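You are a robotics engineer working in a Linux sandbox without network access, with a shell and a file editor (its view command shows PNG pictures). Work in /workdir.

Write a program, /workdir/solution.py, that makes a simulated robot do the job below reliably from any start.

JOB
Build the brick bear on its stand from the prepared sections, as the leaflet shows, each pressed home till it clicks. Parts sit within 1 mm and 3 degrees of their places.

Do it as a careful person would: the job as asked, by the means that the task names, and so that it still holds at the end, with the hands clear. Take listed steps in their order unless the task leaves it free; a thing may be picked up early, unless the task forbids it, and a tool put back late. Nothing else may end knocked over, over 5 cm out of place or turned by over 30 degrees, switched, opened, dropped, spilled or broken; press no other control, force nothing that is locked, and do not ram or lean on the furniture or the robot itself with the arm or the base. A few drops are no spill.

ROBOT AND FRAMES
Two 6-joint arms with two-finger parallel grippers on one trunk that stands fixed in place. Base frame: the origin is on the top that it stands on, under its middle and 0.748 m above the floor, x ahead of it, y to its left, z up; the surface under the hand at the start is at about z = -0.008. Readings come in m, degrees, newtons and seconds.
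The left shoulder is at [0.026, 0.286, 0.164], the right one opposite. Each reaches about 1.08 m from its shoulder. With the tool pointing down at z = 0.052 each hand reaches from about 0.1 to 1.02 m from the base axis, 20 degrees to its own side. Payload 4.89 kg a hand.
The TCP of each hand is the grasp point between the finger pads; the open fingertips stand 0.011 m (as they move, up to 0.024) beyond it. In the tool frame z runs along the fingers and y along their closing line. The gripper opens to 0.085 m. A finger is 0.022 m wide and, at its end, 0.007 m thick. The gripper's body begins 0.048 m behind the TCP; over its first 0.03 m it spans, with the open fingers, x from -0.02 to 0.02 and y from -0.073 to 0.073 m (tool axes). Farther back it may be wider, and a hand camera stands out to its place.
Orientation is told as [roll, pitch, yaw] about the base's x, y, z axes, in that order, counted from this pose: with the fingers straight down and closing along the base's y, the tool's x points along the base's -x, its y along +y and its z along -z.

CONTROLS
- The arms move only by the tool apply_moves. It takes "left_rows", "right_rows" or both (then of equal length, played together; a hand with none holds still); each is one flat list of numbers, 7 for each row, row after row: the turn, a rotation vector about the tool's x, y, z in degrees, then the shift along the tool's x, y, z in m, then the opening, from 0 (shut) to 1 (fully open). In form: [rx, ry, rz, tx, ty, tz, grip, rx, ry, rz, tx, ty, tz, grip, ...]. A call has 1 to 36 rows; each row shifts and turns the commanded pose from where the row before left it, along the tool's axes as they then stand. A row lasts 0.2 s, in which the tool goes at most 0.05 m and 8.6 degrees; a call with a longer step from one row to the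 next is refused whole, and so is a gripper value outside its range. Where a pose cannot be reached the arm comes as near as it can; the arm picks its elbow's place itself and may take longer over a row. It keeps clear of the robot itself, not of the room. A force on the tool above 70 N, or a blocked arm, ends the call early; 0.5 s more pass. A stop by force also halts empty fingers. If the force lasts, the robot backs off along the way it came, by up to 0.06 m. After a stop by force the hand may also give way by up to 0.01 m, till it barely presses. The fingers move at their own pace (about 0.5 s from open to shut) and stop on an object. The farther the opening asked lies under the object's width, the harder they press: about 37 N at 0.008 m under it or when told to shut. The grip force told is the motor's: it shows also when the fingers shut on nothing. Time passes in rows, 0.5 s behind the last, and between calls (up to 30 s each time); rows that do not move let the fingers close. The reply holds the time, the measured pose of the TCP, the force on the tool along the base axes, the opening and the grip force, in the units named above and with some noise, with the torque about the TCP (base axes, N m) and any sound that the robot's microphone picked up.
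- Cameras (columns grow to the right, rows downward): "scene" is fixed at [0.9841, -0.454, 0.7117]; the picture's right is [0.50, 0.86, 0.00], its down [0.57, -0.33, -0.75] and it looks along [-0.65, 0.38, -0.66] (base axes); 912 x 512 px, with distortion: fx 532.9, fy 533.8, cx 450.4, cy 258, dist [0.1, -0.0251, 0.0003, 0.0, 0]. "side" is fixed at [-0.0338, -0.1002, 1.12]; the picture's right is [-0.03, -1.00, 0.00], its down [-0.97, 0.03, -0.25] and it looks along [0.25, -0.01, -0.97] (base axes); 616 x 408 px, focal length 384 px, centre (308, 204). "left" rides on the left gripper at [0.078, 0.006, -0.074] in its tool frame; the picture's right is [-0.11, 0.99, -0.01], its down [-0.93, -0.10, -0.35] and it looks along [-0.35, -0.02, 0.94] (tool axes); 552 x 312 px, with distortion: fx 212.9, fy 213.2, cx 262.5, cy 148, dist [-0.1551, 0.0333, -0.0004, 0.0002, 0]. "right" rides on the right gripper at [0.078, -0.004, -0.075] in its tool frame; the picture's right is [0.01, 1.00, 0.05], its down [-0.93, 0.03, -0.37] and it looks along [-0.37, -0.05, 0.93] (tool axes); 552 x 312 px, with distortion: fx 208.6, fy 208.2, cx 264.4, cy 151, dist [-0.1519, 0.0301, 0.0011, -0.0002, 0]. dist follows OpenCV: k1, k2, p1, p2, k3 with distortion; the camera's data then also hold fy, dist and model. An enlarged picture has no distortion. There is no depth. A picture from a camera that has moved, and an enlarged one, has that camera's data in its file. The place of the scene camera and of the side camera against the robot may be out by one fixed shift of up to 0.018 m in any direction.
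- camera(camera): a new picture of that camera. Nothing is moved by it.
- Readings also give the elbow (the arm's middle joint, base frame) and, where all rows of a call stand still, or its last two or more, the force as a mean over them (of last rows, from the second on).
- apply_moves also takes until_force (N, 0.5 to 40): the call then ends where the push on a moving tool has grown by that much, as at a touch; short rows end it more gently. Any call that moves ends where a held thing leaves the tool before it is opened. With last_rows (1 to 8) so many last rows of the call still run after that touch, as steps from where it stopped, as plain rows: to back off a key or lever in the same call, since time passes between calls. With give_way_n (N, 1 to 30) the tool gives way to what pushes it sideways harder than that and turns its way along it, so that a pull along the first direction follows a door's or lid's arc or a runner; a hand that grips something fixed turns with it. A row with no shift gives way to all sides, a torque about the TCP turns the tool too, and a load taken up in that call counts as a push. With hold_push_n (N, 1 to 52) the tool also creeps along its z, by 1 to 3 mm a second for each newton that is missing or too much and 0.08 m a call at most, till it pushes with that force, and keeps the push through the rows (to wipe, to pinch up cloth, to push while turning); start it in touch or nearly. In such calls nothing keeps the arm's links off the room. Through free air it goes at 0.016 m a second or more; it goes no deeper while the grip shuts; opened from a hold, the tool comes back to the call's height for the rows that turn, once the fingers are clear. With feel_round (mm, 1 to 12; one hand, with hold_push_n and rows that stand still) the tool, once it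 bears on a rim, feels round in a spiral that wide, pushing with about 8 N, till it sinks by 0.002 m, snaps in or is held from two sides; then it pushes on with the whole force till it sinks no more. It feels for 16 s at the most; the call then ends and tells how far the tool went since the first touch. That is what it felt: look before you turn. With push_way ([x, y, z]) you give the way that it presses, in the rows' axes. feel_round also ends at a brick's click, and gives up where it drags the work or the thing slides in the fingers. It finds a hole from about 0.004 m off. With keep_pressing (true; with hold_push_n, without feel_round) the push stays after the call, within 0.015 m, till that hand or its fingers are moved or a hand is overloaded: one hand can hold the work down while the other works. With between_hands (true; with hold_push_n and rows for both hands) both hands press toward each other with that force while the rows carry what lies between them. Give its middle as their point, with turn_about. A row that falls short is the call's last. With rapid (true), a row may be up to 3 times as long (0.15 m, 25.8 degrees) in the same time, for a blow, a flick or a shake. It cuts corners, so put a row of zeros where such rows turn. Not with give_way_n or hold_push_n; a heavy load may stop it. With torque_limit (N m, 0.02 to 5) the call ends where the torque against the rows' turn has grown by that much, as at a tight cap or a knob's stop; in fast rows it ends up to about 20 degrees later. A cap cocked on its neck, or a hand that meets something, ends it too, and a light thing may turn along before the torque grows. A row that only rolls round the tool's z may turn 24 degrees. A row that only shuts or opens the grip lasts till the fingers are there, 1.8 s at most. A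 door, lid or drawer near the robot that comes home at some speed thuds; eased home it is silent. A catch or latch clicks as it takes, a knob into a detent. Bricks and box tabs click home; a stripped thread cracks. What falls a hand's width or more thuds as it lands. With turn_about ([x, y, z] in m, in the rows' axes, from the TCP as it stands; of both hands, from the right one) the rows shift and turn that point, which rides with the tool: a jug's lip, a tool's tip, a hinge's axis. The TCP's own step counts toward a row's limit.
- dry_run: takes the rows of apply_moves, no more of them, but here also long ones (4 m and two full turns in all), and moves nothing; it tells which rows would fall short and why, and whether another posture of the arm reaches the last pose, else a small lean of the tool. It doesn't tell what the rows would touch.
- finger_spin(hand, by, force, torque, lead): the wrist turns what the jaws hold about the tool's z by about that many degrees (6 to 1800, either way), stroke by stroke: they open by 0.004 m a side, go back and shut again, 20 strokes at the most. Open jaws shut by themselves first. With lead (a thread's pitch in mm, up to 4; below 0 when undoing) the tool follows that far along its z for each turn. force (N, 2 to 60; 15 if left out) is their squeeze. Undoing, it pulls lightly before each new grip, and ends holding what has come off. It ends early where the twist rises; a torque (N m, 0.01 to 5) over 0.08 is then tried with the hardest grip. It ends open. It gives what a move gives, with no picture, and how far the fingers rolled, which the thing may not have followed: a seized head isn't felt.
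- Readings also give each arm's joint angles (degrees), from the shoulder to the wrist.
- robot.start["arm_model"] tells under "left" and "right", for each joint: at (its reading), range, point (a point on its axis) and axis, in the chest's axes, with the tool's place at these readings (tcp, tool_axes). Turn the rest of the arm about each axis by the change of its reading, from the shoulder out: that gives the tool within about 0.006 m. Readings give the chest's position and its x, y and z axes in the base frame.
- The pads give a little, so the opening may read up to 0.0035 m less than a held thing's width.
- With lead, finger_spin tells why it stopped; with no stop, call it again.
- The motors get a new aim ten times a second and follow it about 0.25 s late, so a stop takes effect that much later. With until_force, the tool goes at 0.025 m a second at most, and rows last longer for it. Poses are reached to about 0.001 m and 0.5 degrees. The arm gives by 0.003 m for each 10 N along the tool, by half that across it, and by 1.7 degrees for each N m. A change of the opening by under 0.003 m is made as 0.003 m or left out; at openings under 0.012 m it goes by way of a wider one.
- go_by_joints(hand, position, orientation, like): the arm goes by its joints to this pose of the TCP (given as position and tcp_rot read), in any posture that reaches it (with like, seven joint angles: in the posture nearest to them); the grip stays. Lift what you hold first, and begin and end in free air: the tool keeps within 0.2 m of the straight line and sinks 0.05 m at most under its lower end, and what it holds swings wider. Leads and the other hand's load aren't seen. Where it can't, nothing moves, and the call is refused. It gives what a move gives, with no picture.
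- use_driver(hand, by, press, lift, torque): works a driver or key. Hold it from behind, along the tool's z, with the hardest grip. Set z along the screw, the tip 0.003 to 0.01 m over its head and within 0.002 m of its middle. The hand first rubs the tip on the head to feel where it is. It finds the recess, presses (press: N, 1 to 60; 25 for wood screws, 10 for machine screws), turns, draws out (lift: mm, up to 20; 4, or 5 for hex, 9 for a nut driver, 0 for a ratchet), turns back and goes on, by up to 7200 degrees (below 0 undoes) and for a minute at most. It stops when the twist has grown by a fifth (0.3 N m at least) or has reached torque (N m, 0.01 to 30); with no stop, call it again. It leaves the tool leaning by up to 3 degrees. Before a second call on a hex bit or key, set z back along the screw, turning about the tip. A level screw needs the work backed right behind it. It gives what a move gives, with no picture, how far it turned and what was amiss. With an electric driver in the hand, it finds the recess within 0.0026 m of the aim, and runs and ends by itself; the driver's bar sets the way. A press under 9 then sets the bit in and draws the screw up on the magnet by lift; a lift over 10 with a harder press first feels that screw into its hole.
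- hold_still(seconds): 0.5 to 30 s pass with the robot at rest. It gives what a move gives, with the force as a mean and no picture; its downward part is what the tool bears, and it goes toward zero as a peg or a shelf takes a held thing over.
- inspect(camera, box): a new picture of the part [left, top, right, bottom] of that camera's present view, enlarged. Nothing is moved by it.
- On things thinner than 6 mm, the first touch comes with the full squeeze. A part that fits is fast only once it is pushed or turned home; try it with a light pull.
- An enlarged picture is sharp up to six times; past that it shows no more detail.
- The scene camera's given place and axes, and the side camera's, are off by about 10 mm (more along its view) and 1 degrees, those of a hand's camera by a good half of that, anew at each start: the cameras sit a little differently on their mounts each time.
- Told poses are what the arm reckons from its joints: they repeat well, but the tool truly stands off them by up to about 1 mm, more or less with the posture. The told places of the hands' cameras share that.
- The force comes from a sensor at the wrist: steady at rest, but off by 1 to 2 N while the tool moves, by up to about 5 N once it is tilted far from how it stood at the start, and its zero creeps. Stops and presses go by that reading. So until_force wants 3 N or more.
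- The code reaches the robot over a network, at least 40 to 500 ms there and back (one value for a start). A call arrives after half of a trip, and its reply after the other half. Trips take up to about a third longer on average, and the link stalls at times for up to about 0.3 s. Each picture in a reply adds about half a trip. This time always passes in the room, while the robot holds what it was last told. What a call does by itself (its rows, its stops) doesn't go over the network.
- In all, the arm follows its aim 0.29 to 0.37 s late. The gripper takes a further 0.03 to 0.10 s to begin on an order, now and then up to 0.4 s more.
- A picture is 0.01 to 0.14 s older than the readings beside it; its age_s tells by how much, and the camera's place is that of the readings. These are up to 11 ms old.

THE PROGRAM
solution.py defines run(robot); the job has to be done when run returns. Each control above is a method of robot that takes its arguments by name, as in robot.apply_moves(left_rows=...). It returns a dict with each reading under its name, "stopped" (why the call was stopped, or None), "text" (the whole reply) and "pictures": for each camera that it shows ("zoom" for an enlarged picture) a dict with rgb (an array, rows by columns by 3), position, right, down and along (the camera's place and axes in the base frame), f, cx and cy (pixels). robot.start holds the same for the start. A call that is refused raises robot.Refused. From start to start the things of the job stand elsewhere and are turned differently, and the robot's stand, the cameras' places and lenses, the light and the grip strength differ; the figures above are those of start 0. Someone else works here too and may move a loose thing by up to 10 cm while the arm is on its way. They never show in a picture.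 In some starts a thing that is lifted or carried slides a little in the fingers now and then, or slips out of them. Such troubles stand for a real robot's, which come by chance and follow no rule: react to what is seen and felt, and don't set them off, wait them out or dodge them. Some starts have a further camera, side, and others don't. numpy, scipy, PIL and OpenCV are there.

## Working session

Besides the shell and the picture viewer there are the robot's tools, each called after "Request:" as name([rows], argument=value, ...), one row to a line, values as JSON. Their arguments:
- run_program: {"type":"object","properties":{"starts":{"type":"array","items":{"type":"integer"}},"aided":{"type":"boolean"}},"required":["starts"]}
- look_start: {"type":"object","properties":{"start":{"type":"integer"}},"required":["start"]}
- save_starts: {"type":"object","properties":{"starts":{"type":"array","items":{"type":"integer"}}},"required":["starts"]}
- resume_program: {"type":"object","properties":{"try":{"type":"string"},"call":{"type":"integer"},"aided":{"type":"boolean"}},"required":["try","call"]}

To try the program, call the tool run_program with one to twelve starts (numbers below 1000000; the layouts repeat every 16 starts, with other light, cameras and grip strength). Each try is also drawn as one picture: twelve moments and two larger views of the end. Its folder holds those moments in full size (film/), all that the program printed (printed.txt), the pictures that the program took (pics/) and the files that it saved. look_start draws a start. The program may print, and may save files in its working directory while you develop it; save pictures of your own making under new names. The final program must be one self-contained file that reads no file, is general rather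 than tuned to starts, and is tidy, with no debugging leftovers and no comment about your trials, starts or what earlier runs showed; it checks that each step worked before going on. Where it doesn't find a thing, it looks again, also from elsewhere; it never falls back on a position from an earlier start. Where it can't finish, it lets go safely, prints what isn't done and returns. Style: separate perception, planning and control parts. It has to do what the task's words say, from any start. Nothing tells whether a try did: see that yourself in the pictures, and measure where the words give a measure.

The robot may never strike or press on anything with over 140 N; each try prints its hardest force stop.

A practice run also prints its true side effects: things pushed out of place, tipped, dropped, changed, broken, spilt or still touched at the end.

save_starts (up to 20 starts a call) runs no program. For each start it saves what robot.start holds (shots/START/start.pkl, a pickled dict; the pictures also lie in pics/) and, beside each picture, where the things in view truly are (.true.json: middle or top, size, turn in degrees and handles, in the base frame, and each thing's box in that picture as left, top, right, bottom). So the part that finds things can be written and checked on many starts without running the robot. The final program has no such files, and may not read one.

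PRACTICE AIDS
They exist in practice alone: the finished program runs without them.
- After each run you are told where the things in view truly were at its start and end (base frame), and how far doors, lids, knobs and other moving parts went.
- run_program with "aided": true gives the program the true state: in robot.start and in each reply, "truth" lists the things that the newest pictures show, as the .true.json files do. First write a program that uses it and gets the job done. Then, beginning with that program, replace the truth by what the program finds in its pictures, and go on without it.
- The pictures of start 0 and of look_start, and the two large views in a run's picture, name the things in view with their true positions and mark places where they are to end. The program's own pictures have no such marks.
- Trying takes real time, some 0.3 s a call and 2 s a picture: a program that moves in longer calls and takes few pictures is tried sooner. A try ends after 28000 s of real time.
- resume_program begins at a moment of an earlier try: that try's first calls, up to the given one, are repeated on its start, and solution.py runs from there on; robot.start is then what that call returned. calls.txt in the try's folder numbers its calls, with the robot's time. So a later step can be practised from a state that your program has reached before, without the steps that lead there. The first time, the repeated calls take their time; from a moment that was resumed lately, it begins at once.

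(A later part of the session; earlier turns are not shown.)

```bash
cd /workdir && cat src/c_fit.py src/d_find.py
```

```text
# ======================================================================================
# Perception: pictures, and the fit of a shape's edges to them
# ======================================================================================

def told_pose(picture):
    axes = np.array([picture["right"], picture["down"], picture["along"]]).T
    return frame(picture["position"], Rotation.from_matrix(axes).as_matrix())


class Lens:
    """Maps points in a camera's axes to pixels and back."""

    def __init__(self, picture):
        self.focal = np.array([picture["f"], picture.get("fy", picture["f"])])
        self.centre = np.array([picture["cx"], picture["cy"]]) - 0.5
        self.k1, self.k2 = picture.get("dist", (0, 0))[:2]
        self.size = np.array(picture["rgb"].shape[1::-1])

    def project(self, points):
        flat = points[..., :2] / np.maximum(points[..., 2:], 1e-3)
        r2 = np.minimum((flat ** 2).sum(axis=-1, keepdims=True), 4.0)
        return self.centre + self.focal * flat * (1 + self.k1 * r2 + self.k2 * r2 ** 2)

    def rays(self, pixels):
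        flat = bent = (np.asarray(pixels, float) - self.centre) / self.focal
        for _ in range(12 if self.k1 else 0):
            r2 = np.minimum((flat ** 2).sum(axis=-1, keepdims=True), 4.0)
            flat = bent / (1 + self.k1 * r2 + self.k2 * r2 ** 2)
        return np.concatenate([flat, np.ones_like(flat[..., :1])], axis=-1)

    def shows(self, pixels, margin=0.0):
        return ((pixels > margin) & (pixels < self.size - 1 - margin)).all(axis=-1)


class Mount:
    """How a camera truly sits against the place that is told for it."""

    def __init__(self):
        self.error, self.gauged = np.eye(4), False


class View:
    """A picture with its camera, and the solids (boxes, pose) that are known to stand in its way."""

    def __init__(self, picture, mount, screens=(), tool=None):
        self.lens, self.told, self.mount = Lens(picture), told_pose(picture), mount
        self.screens, self.tool = list(screens), tool
        self.rgb = np.asarray(picture["rgb"], np.float32) / 255
        red, green, blue = np.moveaxis(self.rgb ** 0.8, -1, 0)
        chroma = cv2.GaussianBlur(np.dstack([red - green, (red + green) / 2 - blue]), (0, 0), 0.8)
        self.contrast = np.dstack([cv2.GaussianBlur((red + green + blue) / 3, (0, 0), 0.7), 1.3 * chroma])

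    @property
    def pose(self):
        return self.told @ self.mount.error

    def project(self, points):
        return self.lens.project(transform(inverse(self.pose), points))

    def onto_level(self, pixels, height):
        rays = self.lens.rays(pixels) @ self.pose[:3, :3].T
        return self.pose[:3, 3] + rays * (height - self.pose[2, 3]) / np.minimum(rays[..., 2:], -1e-3)

    def hides(self, points, others=()):
        return hidden(points, self.pose[:3, 3], [*self.screens, *others])


def sample(image, pixels):
    grid = pixels.reshape(len(pixels), -1, 2).astype(np.float32)
    values = cv2.remap(image, grid, None, cv2.INTER_LINEAR, borderMode=cv2.BORDER_REPLICATE)
    return values.reshape(pixels.shape[:-1] + image.shape[2:])


class Body:
    """A shape or an assembly, with a guess of its pose and how far off that may be.

    The spread holds three lengths and three angles, along and about the given axes.
    """

    def __init__(self, shape, pose, spread, views, axes=np.eye(3), pivot=None):
        self.shape, self.members = shape, shape.members
        self.guess, self.pose, self.views, self.axes = pose, pose, views, axes
        self.spread = np.concatenate([spread[:3], np.radians(spread[3:])])
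        self.pivot = np.zeros(3) if pivot is None else pivot
        self.support, self.likeness = 0.0, 0.0

    def visible_edges(self, view):
        """Points on the edges that the view shows, with their directions, in the body's axes."""
        solids = [(shape.boxes, self.pose @ place) for shape, place in self.members]
        points, tangents = [], []
        for shape, place in self.members:
            sight = unit(transform(inverse(self.pose @ place), view.pose[:3, 3]) - shape.points)
            facing = np.einsum("nsk,nk->ns", shape.sides, sight)
            nearer, farther = facing.max(axis=1), facing.min(axis=1)
            outline = shape.convex & (nearer > 0.04) & (farther < 0)
            keep = outline | ((farther > 0.08) & (shape.sharp | ~shape.convex))
            keep[keep] = ~view.hides(transform(self.pose @ place, shape.probes[keep]), solids)
            points.append(transform(place, shape.points[keep]))
            tangents.append(shape.tangents[keep] @ place[:3, :3].T)
        return np.vstack(points), np.vstack(tangents)

    def drift(self):
        shift = transform(self.pose, self.pivot) - transform(self.guess, self.pivot)
        spin = np.radians(to_rotvec(self.pose[:3, :3] @ self.guess[:3, :3].T))
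        return np.concatenate([shift @ self.axes, spin @ self.axes])

    def nudge(self, change):
        pivot = transform(self.pose, self.pivot)
        spin = from_rotvec(np.degrees(self.axes @ change[3:]))
        self.pose = frame(pivot + self.axes @ change[:3], spin) @ frame(-pivot) @ self.pose


class EdgeMatches:
    """Where a picture has its strongest step within reach of each of a body's edge points."""

    def __init__(self, body, view, edges, reach):
        self.body, self.view = body, view
        points, tangents = edges
        to_camera = inverse(view.pose) @ body.pose
        pixels = view.lens.project(transform(to_camera, points))
        along = view.lens.project(transform(to_camera, points + MM * tangents)) - pixels
        self.scale = view.lens.focal[0] / max(transform(to_camera, body.pivot)[2], 0.05)
        self.reach = max(reach * self.scale, 2.0)
        keep = view.lens.shows(pixels, 3.0) & (np.linalg.norm(along, axis=1) > 0.25 * MM * self.scale)
        self.points, pixels, along = points[keep], pixels[keep], along[keep]
        self.normals = unit(along) @ np.array([[0, 1], [-1, 0]])
        self.found, self.weights = pixels, np.zeros(len(pixels))
        if len(pixels):
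            self._search(pixels, along)

    def _search(self, pixels, along):
        pace = max(self.reach / 16, 0.5)
        count, half = int(self.reach / pace) + 1, 2
        offsets = pace * np.arange(-count - half, count + half + 1)
        spots = (pixels[:, None, None] + offsets[:, None, None] * self.normals[:, None, None]
                 + np.linspace(-1, 1, 7)[:, None] * along[:, None, None])
        profile = sample(self.view.contrast, spots).mean(axis=2)
        rise = profile[:, 4:] + profile[:, 3:-1] - profile[:, 1:-3] - profile[:, :-4]
        strength, offsets = np.linalg.norm(rise, axis=2) / 2, offsets[half + 1:-half - 1]
        before, middle, after = strength[:, :-2], strength[:, 1:-1], strength[:, 2:]
        peaks = middle * ((middle >= before) & (middle > after))
        best = np.arange(len(pixels)), np.argmax(peaks * np.exp(-0.8 * (offsets / self.reach) ** 2), axis=1)
        bend = np.minimum(before[best] + after[best] - 2 * middle[best], -1e-6)
        between = np.clip((before[best] - after[best]) / (2 * bend), -0.5, 0.5)
        self.found = pixels + (offsets[best[1]] + pace * between)[:, None] * self.normals
        self.weights = peaks[best] ** 2 / (peaks[best] ** 2 + 0.025 ** 2)

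    def misses(self):
        pixels = self.view.project(transform(self.body.pose, self.points))
        return ((self.found - pixels) * self.normals).sum(axis=1)

    def equations(self, tightness):
        """Weighted rows that tie the misses to a change of the body's pose and of the camera's mount."""
        body, camera = self.body, self.view.pose
        world = transform(body.pose, self.points)
        seen = transform(inverse(camera), world)
        pull = self.normals * self.view.lens.focal / seen[:, 2:]
        pull = np.column_stack([pull, -(pull * seen[:, :2]).sum(axis=1) / seen[:, 2]])
        push = pull @ camera[:3, :3].T
        lever = np.cross(world - transform(body.pose, body.pivot), push)
        misses = self.misses()
        limit = max(tightness * self.reach, 0.6)
        weights = np.sqrt(self.weights) / (1 + (misses / limit) ** 2) / max(0.5 * MM * self.scale, 1.0)
        return (np.hstack([push @ body.axes, lever @ body.axes]) * weights[:, None],
                -np.hstack([pull, np.cross(seen, pull)]) * weights[:, None], misses * weights)

    def agreement(self):
        return self.weights * np.exp(-(self.misses() / max(0.35 * MM * self.scale, 0.9)) ** 2)


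def solve_step(bodies, matches, mount, tightness):
    size = 6 * len(bodies) + 6
    spread = np.concatenate([body.spread for body in bodies] + [[8 * MM] * 3, np.radians([1.0] * 3)])
    error = mount.error if mount else np.eye(4)
    drift = np.concatenate([body.drift() for body in bodies] + [error[:3, 3], np.radians(to_rotvec(error[:3, :3]))])
    normal, right = np.diag(spread ** -2), -drift / spread ** 2
    for match in matches:
        of_body, of_mount, misses = match.equations(tightness)
        rows, at = np.zeros((len(misses), size)), 6 * bodies.index(match.body)
        rows[:, at:at + 6] = of_body
        rows[:, -6:] = of_mount * (match.view.mount is mount)
        normal += rows.T @ rows
        right += rows.T @ misses
    change = np.linalg.solve(normal, right).reshape(-1, 6)
    for body, own in zip(bodies, change):
        body.nudge(own)
    if mount:
        mount.error = error @ frame(change[-1, :3], from_rotvec(np.degrees(change[-1, 3:])))


def fit_edges(bodies, reach, mount=None):
    """Moves the bodies, and the mount if one is given, until their edges lie on those of their views."""
    reaches = [reach, reach]
    while reaches[-1] > 0.5 * MM:
        reaches.append(max(0.6 * reaches[-1], 0.5 * MM))
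    pairs = [(body, view) for body in bodies for view in body.views]
    for stage, reach in enumerate(reaches + reaches[-1:]):
        if stage in (0, 2):
            edges = [body.visible_edges(view) for body, view in pairs]
        matches = [EdgeMatches(body, view, seen, reach) for (body, view), seen in zip(pairs, edges)]
        for tightness in (1.0, 0.6, 0.4):
            solve_step(bodies, matches, mount, tightness)
    for body in bodies:
        agreement = np.concatenate([match.agreement() for match in matches if match.body is body])
        body.support = agreement.sum() / max(len(agreement), 20)
    return bodies[0]



def gauge_mount(mount, sightings, level):
    """Finds a camera's mount from sightings of one upright thing at several rolls of the wrist."""
    rows = np.vstack([np.hstack([np.eye(3, 2), -body.views[0].pose[:3, :3]]) for body in sightings])
    answer = np.linalg.lstsq(rows, np.concatenate([body.pose[:3, 3] - (0, 0, level) for body in sightings]))[0]
    before, mount.error = mount.error, mount.error @ frame(answer[2:])
    pose = frame((*answer[:2], level), turn("z", yaw_of(sightings[-1].pose)))
    body = Body(sightings[0].shape, pose, [5 * MM, 5 * MM, 0.1 * MM, 0.1, 0.1, 3],
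                [body.views[0] for body in sightings])
    for reach in (5 * MM, 2 * MM):
        fit_edges([body], reach, mount)
    if body.support < 0.82 * np.mean([body.support for body in sightings]):
        mount.error = before
        return None
    mount.gauged = True
    return body


def fit_in_hand(view, shape, held):
    """Where a shape sits in the fingers, in the tool's axes, given where it sat last."""
    def fit(x, z, tilt, spread):
        guess = view.tool @ frame((x * MM, 0, z * MM), turn("y", tilt)) @ held
        return fit_edges([Body(shape, guess, spread, [view], axes=view.tool[:3, :3])], 2 * MM)

    firm = fit(0, 0, 0, [0.7 * MM, 0.5 * MM, 0.3 * MM, 0.1, 0.2, 0.1])
    slid = max((fit(*start, [2 * MM, 0.5 * MM, 2 * MM, 0.3, 4, 0.3])
                for start in itertools.product((0, -3, 3), (0, 3, 6), (0, -9, 9))), key=lambda body: body.support)
    distance, angle = gap(firm.pose, slid.pose)
    has_slid = (distance > 1.2 * MM or angle > 2.5) and slid.support > firm.support + 0.12
    return inverse(view.tool) @ (slid if has_slid else firm).pose


# ======================================================================================
# Perception: finding things on the table
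# ======================================================================================

# The bricks' colours as shares of the grey table's red, green and blue, in the order of COLOURS.
TINTS = np.array([(1, 1, 1), (1.45, 1.42, 1.37), (1.15, 0.22, 0.21), (0.85, 1.22, 1.5), (0.2, 0.78, 0.32),
                  (1.35, 1.22, 0.83), (0.52, 0.3, 0.21), (0.5, 0.5, 0.5), (1.4, 1.04, 0.2), (1.3, 0.8, 0.92)])
SHADES = {1.0: 0.6, 0.65: 0.15, 0.42: 0.15, 0.27: 0.1}
GLARES = {0.0: 0.6, 0.35: 0.2, 0.6: 0.1, 0.9: 0.06, 1.3: 0.04}
WORK_AREA = np.array([(-0.08, -0.58), (0.7, 0.58)])
ON_TABLE = [4 * MM, 4 * MM, 0.5 * MM, 0.1, 0.1, 6]
UNGAUGED = [10 * MM, 10 * MM, 10 * MM, 0.7, 0.7, 6]


def colour_features(tints):
    """Two coordinates of hue and saturation, and the logarithm of the brightness."""
    red, green, blue = np.moveaxis(tints, -1, 0)
    bright = tints.max(axis=-1) + 0.1
    return (red - (green + blue) / 2) / bright, 0.866 * (green - blue) / bright, np.log(bright)


def colour_evidence(tints):
    """For each colour and pixel, how much likelier that colour is than anything at all, as a logarithm."""
    a, b, bright = colour_features(tints)

    def density(tint, hue_spread, bright_spread):
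        a0, b0, bright0 = map(float, colour_features(tint))
        hue_spread += 0.16 * float(np.hypot(a0, b0))
        distance = ((a - a0) ** 2 + (b - b0) ** 2) / hue_spread ** 2 + ((bright - bright0) / bright_spread) ** 2
        return np.exp(-np.minimum(distance, 60) / 2) / (hue_spread ** 2 * bright_spread)

    table = 0.8 * density(TINTS[0], 0.025, 0.06) + 0.2 * density(0.75 * TINTS[0], 0.035, 0.3)
    bricks = [sum(p * q * density(np.hypot(shade * tint, shade * glare), 0.04, 0.18)
                  for shade, p in SHADES.items() for glare, q in GLARES.items()) for tint in TINTS[1:]]
    anything = 0.7 * table + 0.033 * sum(bricks) + 0.02
    return np.log(np.array([anything] + bricks) / anything * 0.95 + 0.05).astype(np.float32)


class Patch:
    """A square of the table as a view shows it, laid out flat: columns run along x and rows along y."""

    def __init__(self, view, centre, half, grain):
        self.view, self.grain, self.centre, self.corner = view, grain, centre, centre - (half, half, 0)
        size = int(2 * half / grain) + 1
        points = self.point(np.dstack(np.meshgrid(range(size), range(size))))
        ahead, pixels = transform(inverse(view.pose), points)[..., 2], view.project(points)
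        self.seen = view.lens.shows(pixels) & (ahead > 0.03)
        self.seen[self.seen] = ~view.hides(points[self.seen])
        blur = 0.35 * grain * view.lens.focal[0] / max(ahead.mean(), 0.1)
        rgb = sample(cv2.GaussianBlur(view.rgb, (0, 0), blur), pixels)
        grey = self.seen & (rgb.min(axis=2) > 0.7 * rgb.max(axis=2)) & (rgb.max(axis=2) > 0.15)
        nearest = np.argsort(np.abs(np.linalg.norm(points[grey] - centre, axis=1) - min(half, 0.2)))
        table = rgb[grey][nearest[:len(nearest) // 2]]
        self.tints = rgb / np.median(table, axis=0) if len(table) else rgb

    @cached_property
    def evidence(self):
        return colour_evidence(self.tints) * self.seen

    def point(self, cells):
        return self.corner + self.grain * np.asarray(cells) @ np.eye(2, 3)

    def cell(self, points):
        """Where the line of sight through each point meets the patch."""
        eye = self.view.pose[:3, 3]
        flat = eye + (points - eye) * (self.corner[2] - eye[2]) / np.minimum(points[..., 2:] - eye[2], -0.03)
        return (flat - self.corner)[..., :2] / self.grain

    def drawing(self, shape, pose):
        """The colour that each cell would show if the shape stood at the pose."""
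        towards = transform(inverse(pose), self.view.pose[:3, 3]) - shape.faces.mean(axis=1)
        facing = np.flatnonzero((towards * shape.face_normals).sum(axis=1) > 0)
        facing = facing[np.lexsort([-np.linalg.norm(towards[facing], axis=1),
                                    np.round(shape.faces[facing].mean(axis=1) @ pose[2, :3], 4)])]
        outlines = np.round(16 * self.cell(transform(pose, shape.faces[facing]))).astype(np.int32)
        drawing = np.zeros(2 * np.array(self.seen.shape), np.uint8)
        for outline, colour in zip(outlines, shape.face_colours[facing].tolist()):
            cv2.fillConvexPoly(drawing, outline, colour, shift=3)
        return drawing[::2, ::2]

    def likeness(self, shape, pose):
        """The evidence of the colours for a shape at a pose, in all and for each cell."""
        drawing = self.drawing(shape, pose)
        total = np.take_along_axis(self.evidence, drawing[None], axis=0).sum()
        return total, total / max(np.count_nonzero(drawing), 1)

    def centred(self, shape, pose):
        """The pose, shifted level until the shape's middle shows at the patch's centre."""
        eye, middle = self.view.pose[:3, 3], transform(pose, shape.middle)
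        return shifted(pose, eye + (self.centre - eye) * (middle[2] - eye[2]) / (self.centre[2] - eye[2]) - middle)

    def slide(self, shape, pose):
        """Shifts a shape to where its colours agree best, while it still covers the patch's centre."""
        drawing = self.drawing(shape, pose)
        left, top, width, height = cv2.boundingRect(drawing)
        if not width:
            return 0.0, pose
        drawing = np.pad(drawing[top:top + height, left:left + width], 3)
        size = np.array(drawing.shape[::-1])
        low = len(self.seen) // 2 - size + 1
        crop = np.column_stack([np.eye(2), -low])
        scores = sum(cv2.matchTemplate(cv2.warpAffine(self.evidence[colour], crop, (2 * size - 1).tolist()),
                                       np.float32(drawing == colour), cv2.TM_CCORR)
                     for colour in np.unique(drawing)[1:])
        _, best, _, place = cv2.minMaxLoc(scores, cv2.dilate(drawing[::-1, ::-1], np.ones((7, 7))))
        shift = self.point(low + place + 3) - self.point((left, top))
        depths = self.view.pose[2, 3] - np.array([transform(pose, shape.middle)[2], self.centre[2]])
        return best, shifted(pose, shift * depths[0] / depths[1])


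def resting_poses(shape, level, any_face=False):
    """The ways in which a shape can lie on the table, in steps of its turn."""
    faces = [("x", 0)] + any_face * [("x", 90), ("x", -90), ("y", 90), ("y", -90), ("x", 180)]
    for axis, angle in faces:
        height = level - (shape.corners @ turn(axis, angle)[2]).min()
        for yaw in range(0, 360 if angle else 360 // shape.symmetry, 10):
            yield frame((0, 0, height), turn("z", yaw) @ turn(axis, angle))


def patch_for(view, spot, shapes):
    return Patch(view, spot, max(np.linalg.norm(shape.high - shape.low) for shape in shapes) / 2 + 0.05, 1.5 * MM)


def identify(view, spot, shapes, any_face=False):
    """Which of the shapes shows at a spot of the table, as a fitted body, or None."""
    patch, rated = patch_for(view, spot, shapes), []
    for shape in shapes:
        guesses = sorted((patch.slide(shape, patch.centred(shape, pose))
                          for pose in resting_poses(shape, spot[2], any_face)), key=lambda guess: -guess[0])
        tried = []
        for score, pose in guesses:
            if len(tried) == 3 + 5 * any_face or score <= 0.75 * guesses[0][0]:
                break
            if all(gap(other, pose)[1] > 14 for other in tried):
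                tried.append(patch.slide(shape, pose)[1])
        for pose in tried:
            if patch.likeness(shape, pose)[1] > 0.2:
                body = fit_edges([Body(shape, pose, ON_TABLE if view.mount.gauged else UNGAUGED, [view])], 4 * MM)
                total, body.likeness = patch.likeness(shape, body.pose)
                if body.support > 0.5 and body.likeness > 0.3 and body.support + 0.1 * body.likeness > 0.72:
                    rated.append((total * body.support ** 2, body))
    return max(rated, key=lambda pair: pair[0])[1] if rated else None


def facing_right_way(shape, pose, views):
    """The pose or its half turn, whichever agrees better with the colours in the views."""
    patches = [patch_for(view, view.onto_level(view.project(transform(pose, shape.middle)), pose[2, 3]), [shape])
               for view in views]
    return max((pose, turned(pose, 180)), key=lambda way: sum(patch.likeness(shape, way)[0] for patch in patches))


def strange_spots(view, level, solids):
    """Spots of the table, the largest first, where the view shows colour that no known solid explains."""
    patch = Patch(view, np.append(WORK_AREA.mean(axis=0), level), np.ptp(WORK_AREA, axis=0).max() / 2, 2.5 * MM)
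    a, b, bright = colour_features(cv2.GaussianBlur(patch.tints, (0, 0), 1.0))
    mask = (np.hypot(a, b) > 0.12) & (bright > -1.2) & patch.seen
    mask[mask] = ~view.hides(patch.point(np.argwhere(mask)[:, ::-1]), solids)
    count, labels, stats, _ = cv2.connectedComponentsWithStats(np.uint8(mask))
    depth, areas = cv2.distanceTransform(np.uint8(mask), cv2.DIST_L2, 3), stats[:, 4] * patch.grain ** 2
    spots = []
    for label in sorted(range(1, count), key=lambda label: -areas[label]):
        if (9 * MM) ** 2 < areas[label] < 0.2 ** 2:
            _, thickness, _, cell = cv2.minMaxLoc(depth, np.uint8(labels == label))
            spot = patch.point(cell)
            if thickness > 1.2 and (WORK_AREA[0] < spot[:2]).all() and (spot[:2] < WORK_AREA[1]).all():
                spots.append(spot)
    return spots


def find_leaflet_foot(view, level):
    """The ends of the nearest long printed line that runs across in front of the robot, or None."""
    patch = Patch(view, np.array([0.8, 0, level]), 0.45, 2 * MM)
    grey = cv2.blur(np.log(patch.tints.mean(axis=2) + 0.05), (1, 5))
    dark = cv2.morphologyEx(grey, cv2.MORPH_BLACKHAT, np.ones((1, 7)))
    dark *= cv2.erode(np.uint8(patch.seen), np.ones((9, 9)))
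    marks = np.argwhere((dark > 0.06) & (dark == cv2.dilate(dark, np.ones((1, 5)))))
    points, lines = patch.point(marks[:, ::-1]), []
    for yaw in np.arange(-25, 25, 0.5):
        ahead, across, _ = (points @ turn("z", yaw)).T
        counts = np.convolve(np.histogram(ahead, 600, (0, 600 * patch.grain))[0], np.ones(3), "same")
        for index in np.flatnonzero(counts * patch.grain > 0.24):
            distance = (index + 0.5) * patch.grain
            along = np.sort(across[np.abs(ahead - distance) < 1.5 * patch.grain])
            runs = np.split(along, np.flatnonzero(np.diff(along) > 8 * MM) + 1)
            along = np.concatenate([[]] + [run for run in runs if len(run) > 10])
            if len(along) * patch.grain > 0.22:
                ends = np.array([(distance, along[0], level), (distance, along[-1], level)]) @ turn("z", yaw).T
                lines.append((ends[:, 0].mean() - 0.1 * len(along) * patch.grain, ends))
    return min(lines, key=lambda line: line[0])[1] if lines else None
```

```bash
cd /workdir && cat src/e_arm.py src/f_plan.py
```

```text
# ======================================================================================
# Planning: the arm's build and its ways
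# ======================================================================================

FULL_OPENING = 85 * MM
FINGER_WIDTH = 22 * MM
ROLL_LIMIT = 168.0
LINK_RADII = (0.08, 0.06, 0.07, 0.05, 0.06, 0.06, 0.05)
POST = np.array([[(-58, -58, 0), (58, 58, 70)], [(-170, -45, 0), (58, 45, 130)], [(-40, -35, 0), (25, 35, 1100)]]) * MM


def tool_down(position, facing):
    """The tool pointing down, with its camera on the side that faces the given way."""
    return frame(position, turn("z", facing) @ np.diag([1.0, -1.0, -1.0]))


def tip_reach(opening):
    """How far the fingertips stand beyond the TCP: they swing forward as they close."""
    link = 59 * MM
    return 24 * MM - link + np.sqrt(link ** 2 - (opening / 2 - 5.5 * MM) ** 2)


def finger_boxes(opening):
    tip, half, x = tip_reach(opening), opening / 2, FINGER_WIDTH / 2
    one = np.array([[(-x, half, tip - 38 * MM), (x, half + 7.5 * MM, tip)],
                    [(-x, half, tip - 38 * MM), (x, half + 14 * MM, tip - 14 * MM)],
                    [(-x - 3 * MM, half + 3 * MM, -60 * MM), (x + 3 * MM, half + 30 * MM, tip - 34 * MM)]])
    return np.vstack([one, np.sort(one * (1, -1, 1), axis=1)])


@lru_cache(maxsize=64)
def hand_points(opening):
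    """Points on the fingers, the gripper's body and the camera, in the tool's axes."""
    body = np.array([[(-20, -70, -95), (20, 70, -48)], [(-40, -45, -150), (40, 45, -78)],
                     [(-62, -22, -125), (-40, 22, -78)], [(58, -26, -125), (106, 26, -68)]]) * MM
    return np.vstack([box_surfaces(finger_boxes(opening), 11 * MM), box_surfaces(body, 20 * MM)])


class Linkage:
    """The kinematics of one arm in its elbow-up posture, from the arm model."""

    def __init__(self, start, side):
        model, chest = start["arm_model"][side], np.array(start["chest position"])
        points, across = np.array(model["point"]) + chest, np.array(model["axis"][1])
        self.base = points[0]
        self.offsets = (points - self.base) @ across
        flat = points - np.outer(self.offsets, across)
        self.upper, self.fore = np.linalg.norm(flat[3] - flat[1]), np.linalg.norm(flat[4] - flat[3])
        self.knuckle = abs((points[6] - points[5]) @ model["axis"][5])
        self.tool = abs((np.array(model["tcp"]) + chest - points[5]) @ model["axis"][6])
        self.outward = np.sign(self.base[1])

    def _wrist(self, position, pointing):
        """The wrist's centre, the level axis across the arm and the axis of the last but one joint."""
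        centre = position - self.tool * pointing
        x, y = (centre - self.base)[:2]
        heading = np.arctan2(y, x) - np.arcsin(np.clip(self.offsets[6] / np.hypot(x, y), -1, 1))
        across = np.array([-np.sin(heading), np.cos(heading), 0])
        return centre, across, unit(np.cross(pointing, across))

    def roll(self, pose):
        axis = self._wrist(pose[:3, 3], pose[:3, 2])[2]
        return np.degrees(np.arctan2(-axis @ pose[:3, 1], -axis @ pose[:3, 0]))

    def pose(self, position, roll, pointing=np.array([0, 0, -1.0])):
        x = from_rotvec(-roll * pointing) @ -self._wrist(np.asarray(position), pointing)[2]
        return frame(position, np.column_stack([x, np.cross(pointing, x), pointing]))

    def joints(self, pose):
        """The line through the arm's links from its base to the gripper, or None if the pose is out of reach."""
        centre, across, axis = self._wrist(pose[:3, 3], pose[:3, 2])
        wrist = centre - self.knuckle * axis - self.offsets[5] * across
        span = np.linalg.norm(wrist - self.base)
        if not 0.15 < span < 0.985 * (self.upper + self.fore) or abs(self.roll(pose)) > ROLL_LIMIT + 1:
            return None
        rise = np.degrees(np.arccos((self.upper ** 2 + span ** 2 - self.fore ** 2) / (2 * self.upper * span)))
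        elbow = self.base + self.upper * from_rotvec(-rise * across) @ unit(wrist - self.base)
        flat = np.repeat([self.base, elbow, wrist], 2, axis=0)
        return np.vstack([flat + np.outer(self.offsets[[0, 1, 1, 4, 4, 5]], across), centre,
                          pose[:3, 3] - 0.14 * pose[:3, 2]])

    def balls(self, pose):
        """Centres and radii of balls that hold the arm's links, or None if the pose is out of reach."""
        joints = self.joints(pose)
        if joints is None:
            return None
        return np.vstack([np.column_stack([np.linspace(a, b, 9), np.full(9, radius)])
                          for a, b, radius in zip(joints, joints[1:], LINK_RADII)])

    def polar(self, position):
        x, y = (position - self.base)[:2]
        return np.array([np.hypot(x, y), np.degrees(np.arctan2(y, x)), position[2]])

    def stretch(self, position):
        """How far a place lies from the middle of the arm's range."""
        return abs(self.polar(position)[0] - 0.64 * (self.upper + self.fore))

    def strain(self, pose):
        return self.stretch(pose[:3, 3]) + 0.0002 * abs(self.roll(pose)) + 0.01 * (180 - tilt_of(pose))

    def cuts_base(self, a, b):
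        """Whether the straight line between two poses leads close by the arm's own base."""
        radii = [self.polar(point)[0] for point in np.linspace(a[:3, 3], b[:3, 3], 12)]
        return min(radii) < min(radii[0], radii[-1], 0.35) - 0.005

    def around_base(self, radius, bearing, height):
        return np.append(self.base[:2] + radius * turn("z", bearing)[:2, 0], height)

    def between(self, a, b, share, swing=False):
        """A pose on the way from a to b, straight or swung round the base, that keeps the wrist in range."""
        def mix(first, second):
            return first + share * (second - first)

        position = (self.around_base(*mix(self.polar(a[:3, 3]), self.polar(b[:3, 3]))) if swing
                    else mix(a[:3, 3], b[:3, 3]))
        return self.pose(position, mix(self.roll(a), self.roll(b)), unit(mix(a[:3, 2], b[:3, 2])))

    def way(self, a, b, pace=0.04, angle=7.5, swing=False):
        """Poses from a to b that lie no more than a pace and an angle apart."""
        coarse = [self.between(a, b, share, swing) for share in np.linspace(0, 1, 7)]
        length, sweep = 6 * np.max([gap(p, q) for p, q in zip(coarse, coarse[1:])], axis=0)
        count = int(max(length / pace, sweep / angle)) + 1
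        return [self.between(a, b, k / count, swing) for k in range(1, count + 1)]



# ======================================================================================
# Planning: what stands where, grasps and routes
# ======================================================================================

HOVER = 0.06
STEEPEST_TILT = 38.0

# Grasps from above: the turn of the closing line from the shape's y, the middle, the fingertips' height, the width.
SEAT_GRASPS = {BOOT: (0, 0, -8, 3, 48), LEG: (0, 0, 0, 3.5, 32), HIP: (0, 0, 0, 3, 48), CHEST: (0, 0, 0, 3, 48),
               SCARF: (90, 0, 0, 3.2, 48), ARM: (0, -2.5, 0, 3.2, 16), HEAD: (0, 0, 0, 28.8, 48),
               EAR: (0, -3, 0, 3.5, 16), HAT: (0, 0, 0, 3, 32)}
CROSS_GRASPS = {BOOT: (90, 0, -2, 5, 32), HIP: (90, 0, 0, 4, 80), CHEST: (90, 0, 0, 4, 80),
                SCARF: (0, -12.5, 0, 2.5, 48), ARM: (90, 0, 0, 3, 32), HEAD: (90, 0, 0, 20, 64), EAR: (90, 0, 0, 4, 24)}
# Where shut fingers press on the sections that overhang their studs; the others are pressed on their middle.
OVERHANGS = {ARM: (-13 * MM, 0, 2 * COURSE), EAR: (-5 * MM, 0, 3 * COURSE)}


@dataclass(eq=False)
class Thing:
    """A shape at a pose."""
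    shape: object
    pose: np.ndarray

    @property
    def upright(self):
        return tilt_of(self.pose) < 20

    @property
    def corners(self):
        return transform(self.pose, self.shape.corners)

    @property
    def middle(self):
        return transform(self.pose, self.shape.middle)

    def like_poses(self):
        return [turned(self.pose, angle) for angle in range(0, 360, 360 // self.shape.symmetry)]


def settled(thing, level):
    """A thing as it lies once it has tipped onto the face that is nearest to the table."""
    axis = np.argmax(np.abs(thing.pose[2, :3]))
    tip = Rotation.align_vectors([0, 0, np.sign(thing.pose[2, axis])], thing.pose[:3, axis])[0].as_matrix()
    lying = Thing(thing.shape, frame(thing.middle, tip) @ frame(-thing.middle) @ thing.pose)
    return Thing(thing.shape, raised(lying.pose, level - lying.corners[:, 2].min()))


class Leaflet:
    """The sheet that leans back from its foot line, with its prop, as a flight of boxes."""

    def __init__(self, width):
        half, heights = width / 2 + 0.02, np.linspace(0, 0.67 * width, 21)
        self.boxes = np.array([[(0.6 * low - 0.006, -half, 0), (0.5 * width, half, high + 0.01)]
                               for low, high in zip(heights, heights[1:])])


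class Scene:
    """What is known of the table and of the things on it."""

    def __init__(self):
        self.level, self.parts, self.bear, self.leaflet, self.rough = 0.0, [], None, None, []

    def things(self):
        return [thing for thing in (*self.parts, self.bear, self.leaflet) if thing]

    def solids(self, margin=0.0, without=()):
        return [(grown(POST, margin), np.eye(4))] + [(grown(thing.shape.boxes, margin), thing.pose)
                                                     for thing in self.things() if thing not in without]

    def loose(self, shape):
        return [part for part in self.parts if part.shape is shape]

    def relevel(self, level):
        for thing in self.things():
            thing.pose = raised(thing.pose, level - self.level)
        self.level = level

    def before_step(self, index):
        """The scene as it will be when the steps before the given one are done."""
        later = Scene()
        later.level, later.leaflet, later.bear = self.level, self.leaflet, Thing(bear_after(index), self.bear.pose)
        later.parts = [part for part in self.parts if any(step.shape is part.shape for step in STEPS[index:])]
        return later

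    def standing(self, view, pose):
        """An upright pose, moved along the line of sight until it stands on the table."""
        eye = view.pose[:3, 3]
        sight = pose[:3, 3] - eye
        return frame(eye + sight * (self.level - eye[2]) / sight[2], turn("z", yaw_of(pose)))

    def sighted(self, shape, pose, view):
        if view.mount.gauged or tilt_of(pose) > 20:
            return Thing(shape, pose)
        thing = Thing(shape, self.standing(view, pose))
        self.rough.append((thing, view, inverse(view.pose) @ pose))
        return thing

    def note(self, body):
        thing = self.sighted(body.shape, body.pose, body.views[0])
        if isinstance(body.shape, Assembly):
            self.bear = thing
        else:
            self.parts = [part for part in self.parts if np.linalg.norm(part.middle - thing.middle)
                          > (0.04 if part.shape is thing.shape else 0.015)] + [thing]
        return thing

    def note_leaflet(self, view, ends):
        x, y, _ = ends[1] - ends[0]
        pose = frame(ends.mean(axis=0), turn("z", np.degrees(np.arctan2(-x, y))))
        self.leaflet = self.sighted(Leaflet(np.hypot(x, y)), pose, view)

    def regauge(self):
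        """Corrects what was seen before the table's level and the camera's mount were known."""
        for thing, view, seen in self.rough:
            thing.pose = self.standing(view, view.pose @ seen)
        self.rough = [(thing, view, seen) for thing, view, seen in self.rough if not view.mount.gauged]

    def touches(self, balls, margin, without=()):
        for boxes, pose in self.solids(without=without):
            points, reach = transform(inverse(pose), balls[:, :3]), balls[:, 3] + margin
            near = box_distance(points, boxes.min(axis=(0, 1)), boxes.max(axis=(0, 1))) <= reach
            if (box_distance(points[near, None], boxes[:, 0], boxes[:, 1]) <= reach[near, None]).any():
                return True
        return (balls[:, 2] - balls[:, 3]).min() < self.level + 0.5 * MM

    def free_spots(self):
        """Spots of the table between the two arms, the roomiest first."""
        spots = np.array(list(itertools.product(np.arange(0.2, 0.5, 0.02), np.arange(-0.26, 0.27, 0.02), [self.level])))
        room = np.full(len(spots), 1.0)
        for thing in self.things():
            boxes = thing.shape.boxes
            distance = box_distance(transform(inverse(thing.pose), spots), boxes.min(axis=(0, 1)), boxes.max(axis=(0, 1)))
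            room = np.minimum(room, distance / (0.07 if thing in self.parts else 0.11))
        order = np.argsort(np.linalg.norm(spots[:, :2] - spots[:, :2].mean(axis=0), axis=1) - room)
        return spots[order[room[order] > 0.5]]


@dataclass(eq=False)
class Grasp:
    """The tool's pose in the axes of the shape that it takes, and the width between the pads."""
    tool: np.ndarray
    width: float


def grasps_from_above(angle, x, y, tips, width, leans=(0,)):
    grasps = []
    for flip, lean in itertools.product((0, 180), leans):
        position = np.array([x, y, tips]) * MM + (0, 0, FINGER_WIDTH / 2 * abs(np.sin(np.radians(lean))))
        tool = turned(tool_down(position, angle + flip), lean, "y") @ frame((0, 0, -tip_reach(width * MM)))
        grasps.append(Grasp(tool, width * MM))
    return grasps


def righting_grasps(part):
    """Slanted grasps on a part that lies on another face, from which the hand can tip it toward upright."""
    grasps, lowest = [], part.corners[:, 2].min()
    for axis, side, lean in itertools.product(range(2), (-1, 1), (-1, 1)):
        closing, width = side * part.pose[:3, axis], (part.shape.high - part.shape.low)[axis]
        if abs(closing[2]) < 0.3 and width < FULL_OPENING - 4 * MM:
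            tool = turned(tool_down(part.middle, np.degrees(np.arctan2(closing[0], -closing[1]))),
                          lean * STEEPEST_TILT, "y") @ frame((0, 0, 8 * MM - tip_reach(width)))
            tool = raised(tool, max(lowest + 3 * MM - transform(tool, hand_points(width))[:, 2].min(), 0))
            if tool[:3, 2] @ part.pose[:3, 2] < 0 or tilt_of(part.pose) > 150:
                grasps.append(Grasp(inverse(part.pose) @ tool, width))
    return grasps


def moving_grasps(part):
    if not part.upright:
        return righting_grasps(part)
    return [grasp for table in (SEAT_GRASPS, CROSS_GRASPS) if part.shape in table
            for grasp in grasps_from_above(*table[part.shape], leans=(0, 18, -18, 35, -35))]


class Planner:
    """Finds ways for one hand that keep clear of the scene; the robot's dry run has the last word on reach."""

    def __init__(self, hand, scene):
        self.hand, self.linkage, self.scene = hand, hand.linkage, scene

    def clear(self, poses, margin, opening=None, without=()):
        hand = self.hand
        points = hand_points(round(max(hand.opening, hand.width) if opening is None else opening, 3))
        if hand.load:
            points = np.vstack([points, transform(hand.load.pose, hand.load.shape.points[::3])])
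        links = [self.linkage.balls(pose) for pose in poses]
        if any(balls is None for balls in links):
            return False
        balls = np.vstack(links + [transform(pose, points) @ np.eye(3, 4) for pose in poses])
        return not self.scene.touches(balls, margin, without)

    def ladder(self, pose):
        """A pose and those straight above it, as far up as the way is free."""
        rungs = [pose]
        for height in (0.04, 0.1, 0.17, 0.25, 0.34):
            if pose[2, 3] + height > 0.5 or not self.clear(self.linkage.way(rungs[-1], raised(pose, height), 0.02), MM):
                break
            rungs.append(raised(pose, height))
        return rungs

    def route(self, goal, then=()):
        """Poses up, across and down to a goal from which the further poses are in reach too, or None."""
        start, way = self.hand.aim, self.linkage.way
        if any(self.linkage.joints(pose) is None for pose in (goal, *then)) or not self.clear([goal], 2 * MM):
            return None
        swings = (True,) if self.linkage.cuts_base(start, goal) else (False, True)
        crossings = sorted(itertools.product(self.ladder(start), self.ladder(goal), swings),
                           key=lambda crossing: crossing[0][2, 3] ** 2 + crossing[1][2, 3] ** 2)
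        refused = []
        for margin, (up, over, swing) in itertools.product((18 * MM, 6 * MM), crossings):
            if (over[2, 3], swing) not in refused and self.clear(way(up, over, 0.02, swing=swing), margin):
                poses = way(start, up) + way(up, over, swing=swing) + way(over, goal)
                if self.hand.reaches(poses, list(then)):
                    return poses
                refused.append((over[2, 3], swing))
                if len(refused) == 5:
                    break
        return None

    def sees(self, pose, part):
        eye, corners = (pose @ self.hand.bracket)[:3, 3], part.corners
        return hidden(corners, eye, self.scene.solids(without=[part])).mean() < 0.25

    def viewpoint(self, point, height, rolls):
        """A route to a pose from which the camera sees a point, at the first of the rolls that will do."""
        radius, bearing, _ = self.linkage.polar(point)
        for back, extra, roll in itertools.product((0, -0.06, 0.04), (0, 0.04, 0.1), rolls):
            position = self.linkage.around_base(np.clip(radius, 0.32, 0.78), bearing, height + extra)
            if route := self.route(self.linkage.pose(position, wrap(roll)) @ frame((back, 0, 0))):
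                return route
        return None

    def opening_for(self, part, tool, width):
        """How far the fingers can be open on their way down to a grasp, or None if they have no room."""
        way = [raised(tool, height) for height in np.linspace(0, HOVER, 5)]
        openings = [min(width + slack, FULL_OPENING) for slack in (14 * MM, 7 * MM)]
        return next((opening for opening in openings if self.clear(way, 1.5 * MM, opening, [part])), None)

    def pick(self, parts, grasps):
        """A part, a grasp on it that the hand can get to and the tool's pose there, or None."""
        options = [(part, grasp, pose @ grasp.tool) for part in parts for grasp in grasps
                   for pose in (part.like_poses() if part.upright else [part.pose])]
        options.sort(key=lambda option: self.linkage.strain(option[2]))
        for part, grasp, tool in options:
            above = raised(tool, HOVER)
            if self.opening_for(part, tool, grasp.width) and self.sees(above, part) and self.route(above, [tool]):
                return part, grasp, tool
        return None

    def seat_poses(self, step, held):
        """The tool's poses to look at a section's seat, above the bear's top, and with the section home."""
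        bear = self.scene.bear
        home = bear.pose @ step.place @ inverse(held)
        above = raised(home, bear.shape.high[2] - step.place[2, 3] + 0.02)
        return above @ frame((-0.05, 0, 0)), above, home

    def seat_grasps(self, step):
        """The grasps with which this hand could seat a section."""
        grasps = []
        for grasp in grasps_from_above(*SEAT_GRASPS[step.shape]):
            look, above, home = self.seat_poses(step, inverse(grasp.tool))
            if (self.clear([above, home], 3 * MM, grasp.width + 8 * MM, [self.scene.bear, *self.scene.loose(step.shape)])
                    and abs(self.linkage.roll(home)) < ROLL_LIMIT - 8 and self.route(look, [raised(above, 0.02), home])):
                grasps.append(grasp)
        return grasps

    def put_down(self, avoid):
        """The tool's pose that stands its load on a free spot, as upright as can be, or None."""
        load = self.hand.load
        lean = np.clip(np.degrees(np.arctan2(load.pose[0, 2], -load.pose[2, 2])), -STEEPEST_TILT, STEEPEST_TILT)
        spots = [spot for spot in self.scene.free_spots()
                 if all(np.linalg.norm((spot - other)[:2]) > 0.06 for other in avoid)]
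        facings = sorted((90, -90), key=lambda facing: abs(wrap(facing - yaw_of(self.hand.aim)))) + [180, 0]
        for spot, facing in itertools.product(spots[:30], facings):
            tool = turned(tool_down(spot, facing), lean, "y")
            part = Thing(load.shape, tool @ load.pose)
            tool = shifted(tool, spot - (*part.middle[:2], part.corners[:, 2].min()))
            way = [raised(tool, height) for height in np.linspace(4 * MM, HOVER, 5)]
            if self.clear(way, 6 * MM, min(self.hand.width + 14 * MM, FULL_OPENING)) and self.route(way[-1], way[:1]):
                return tool
        return None
```

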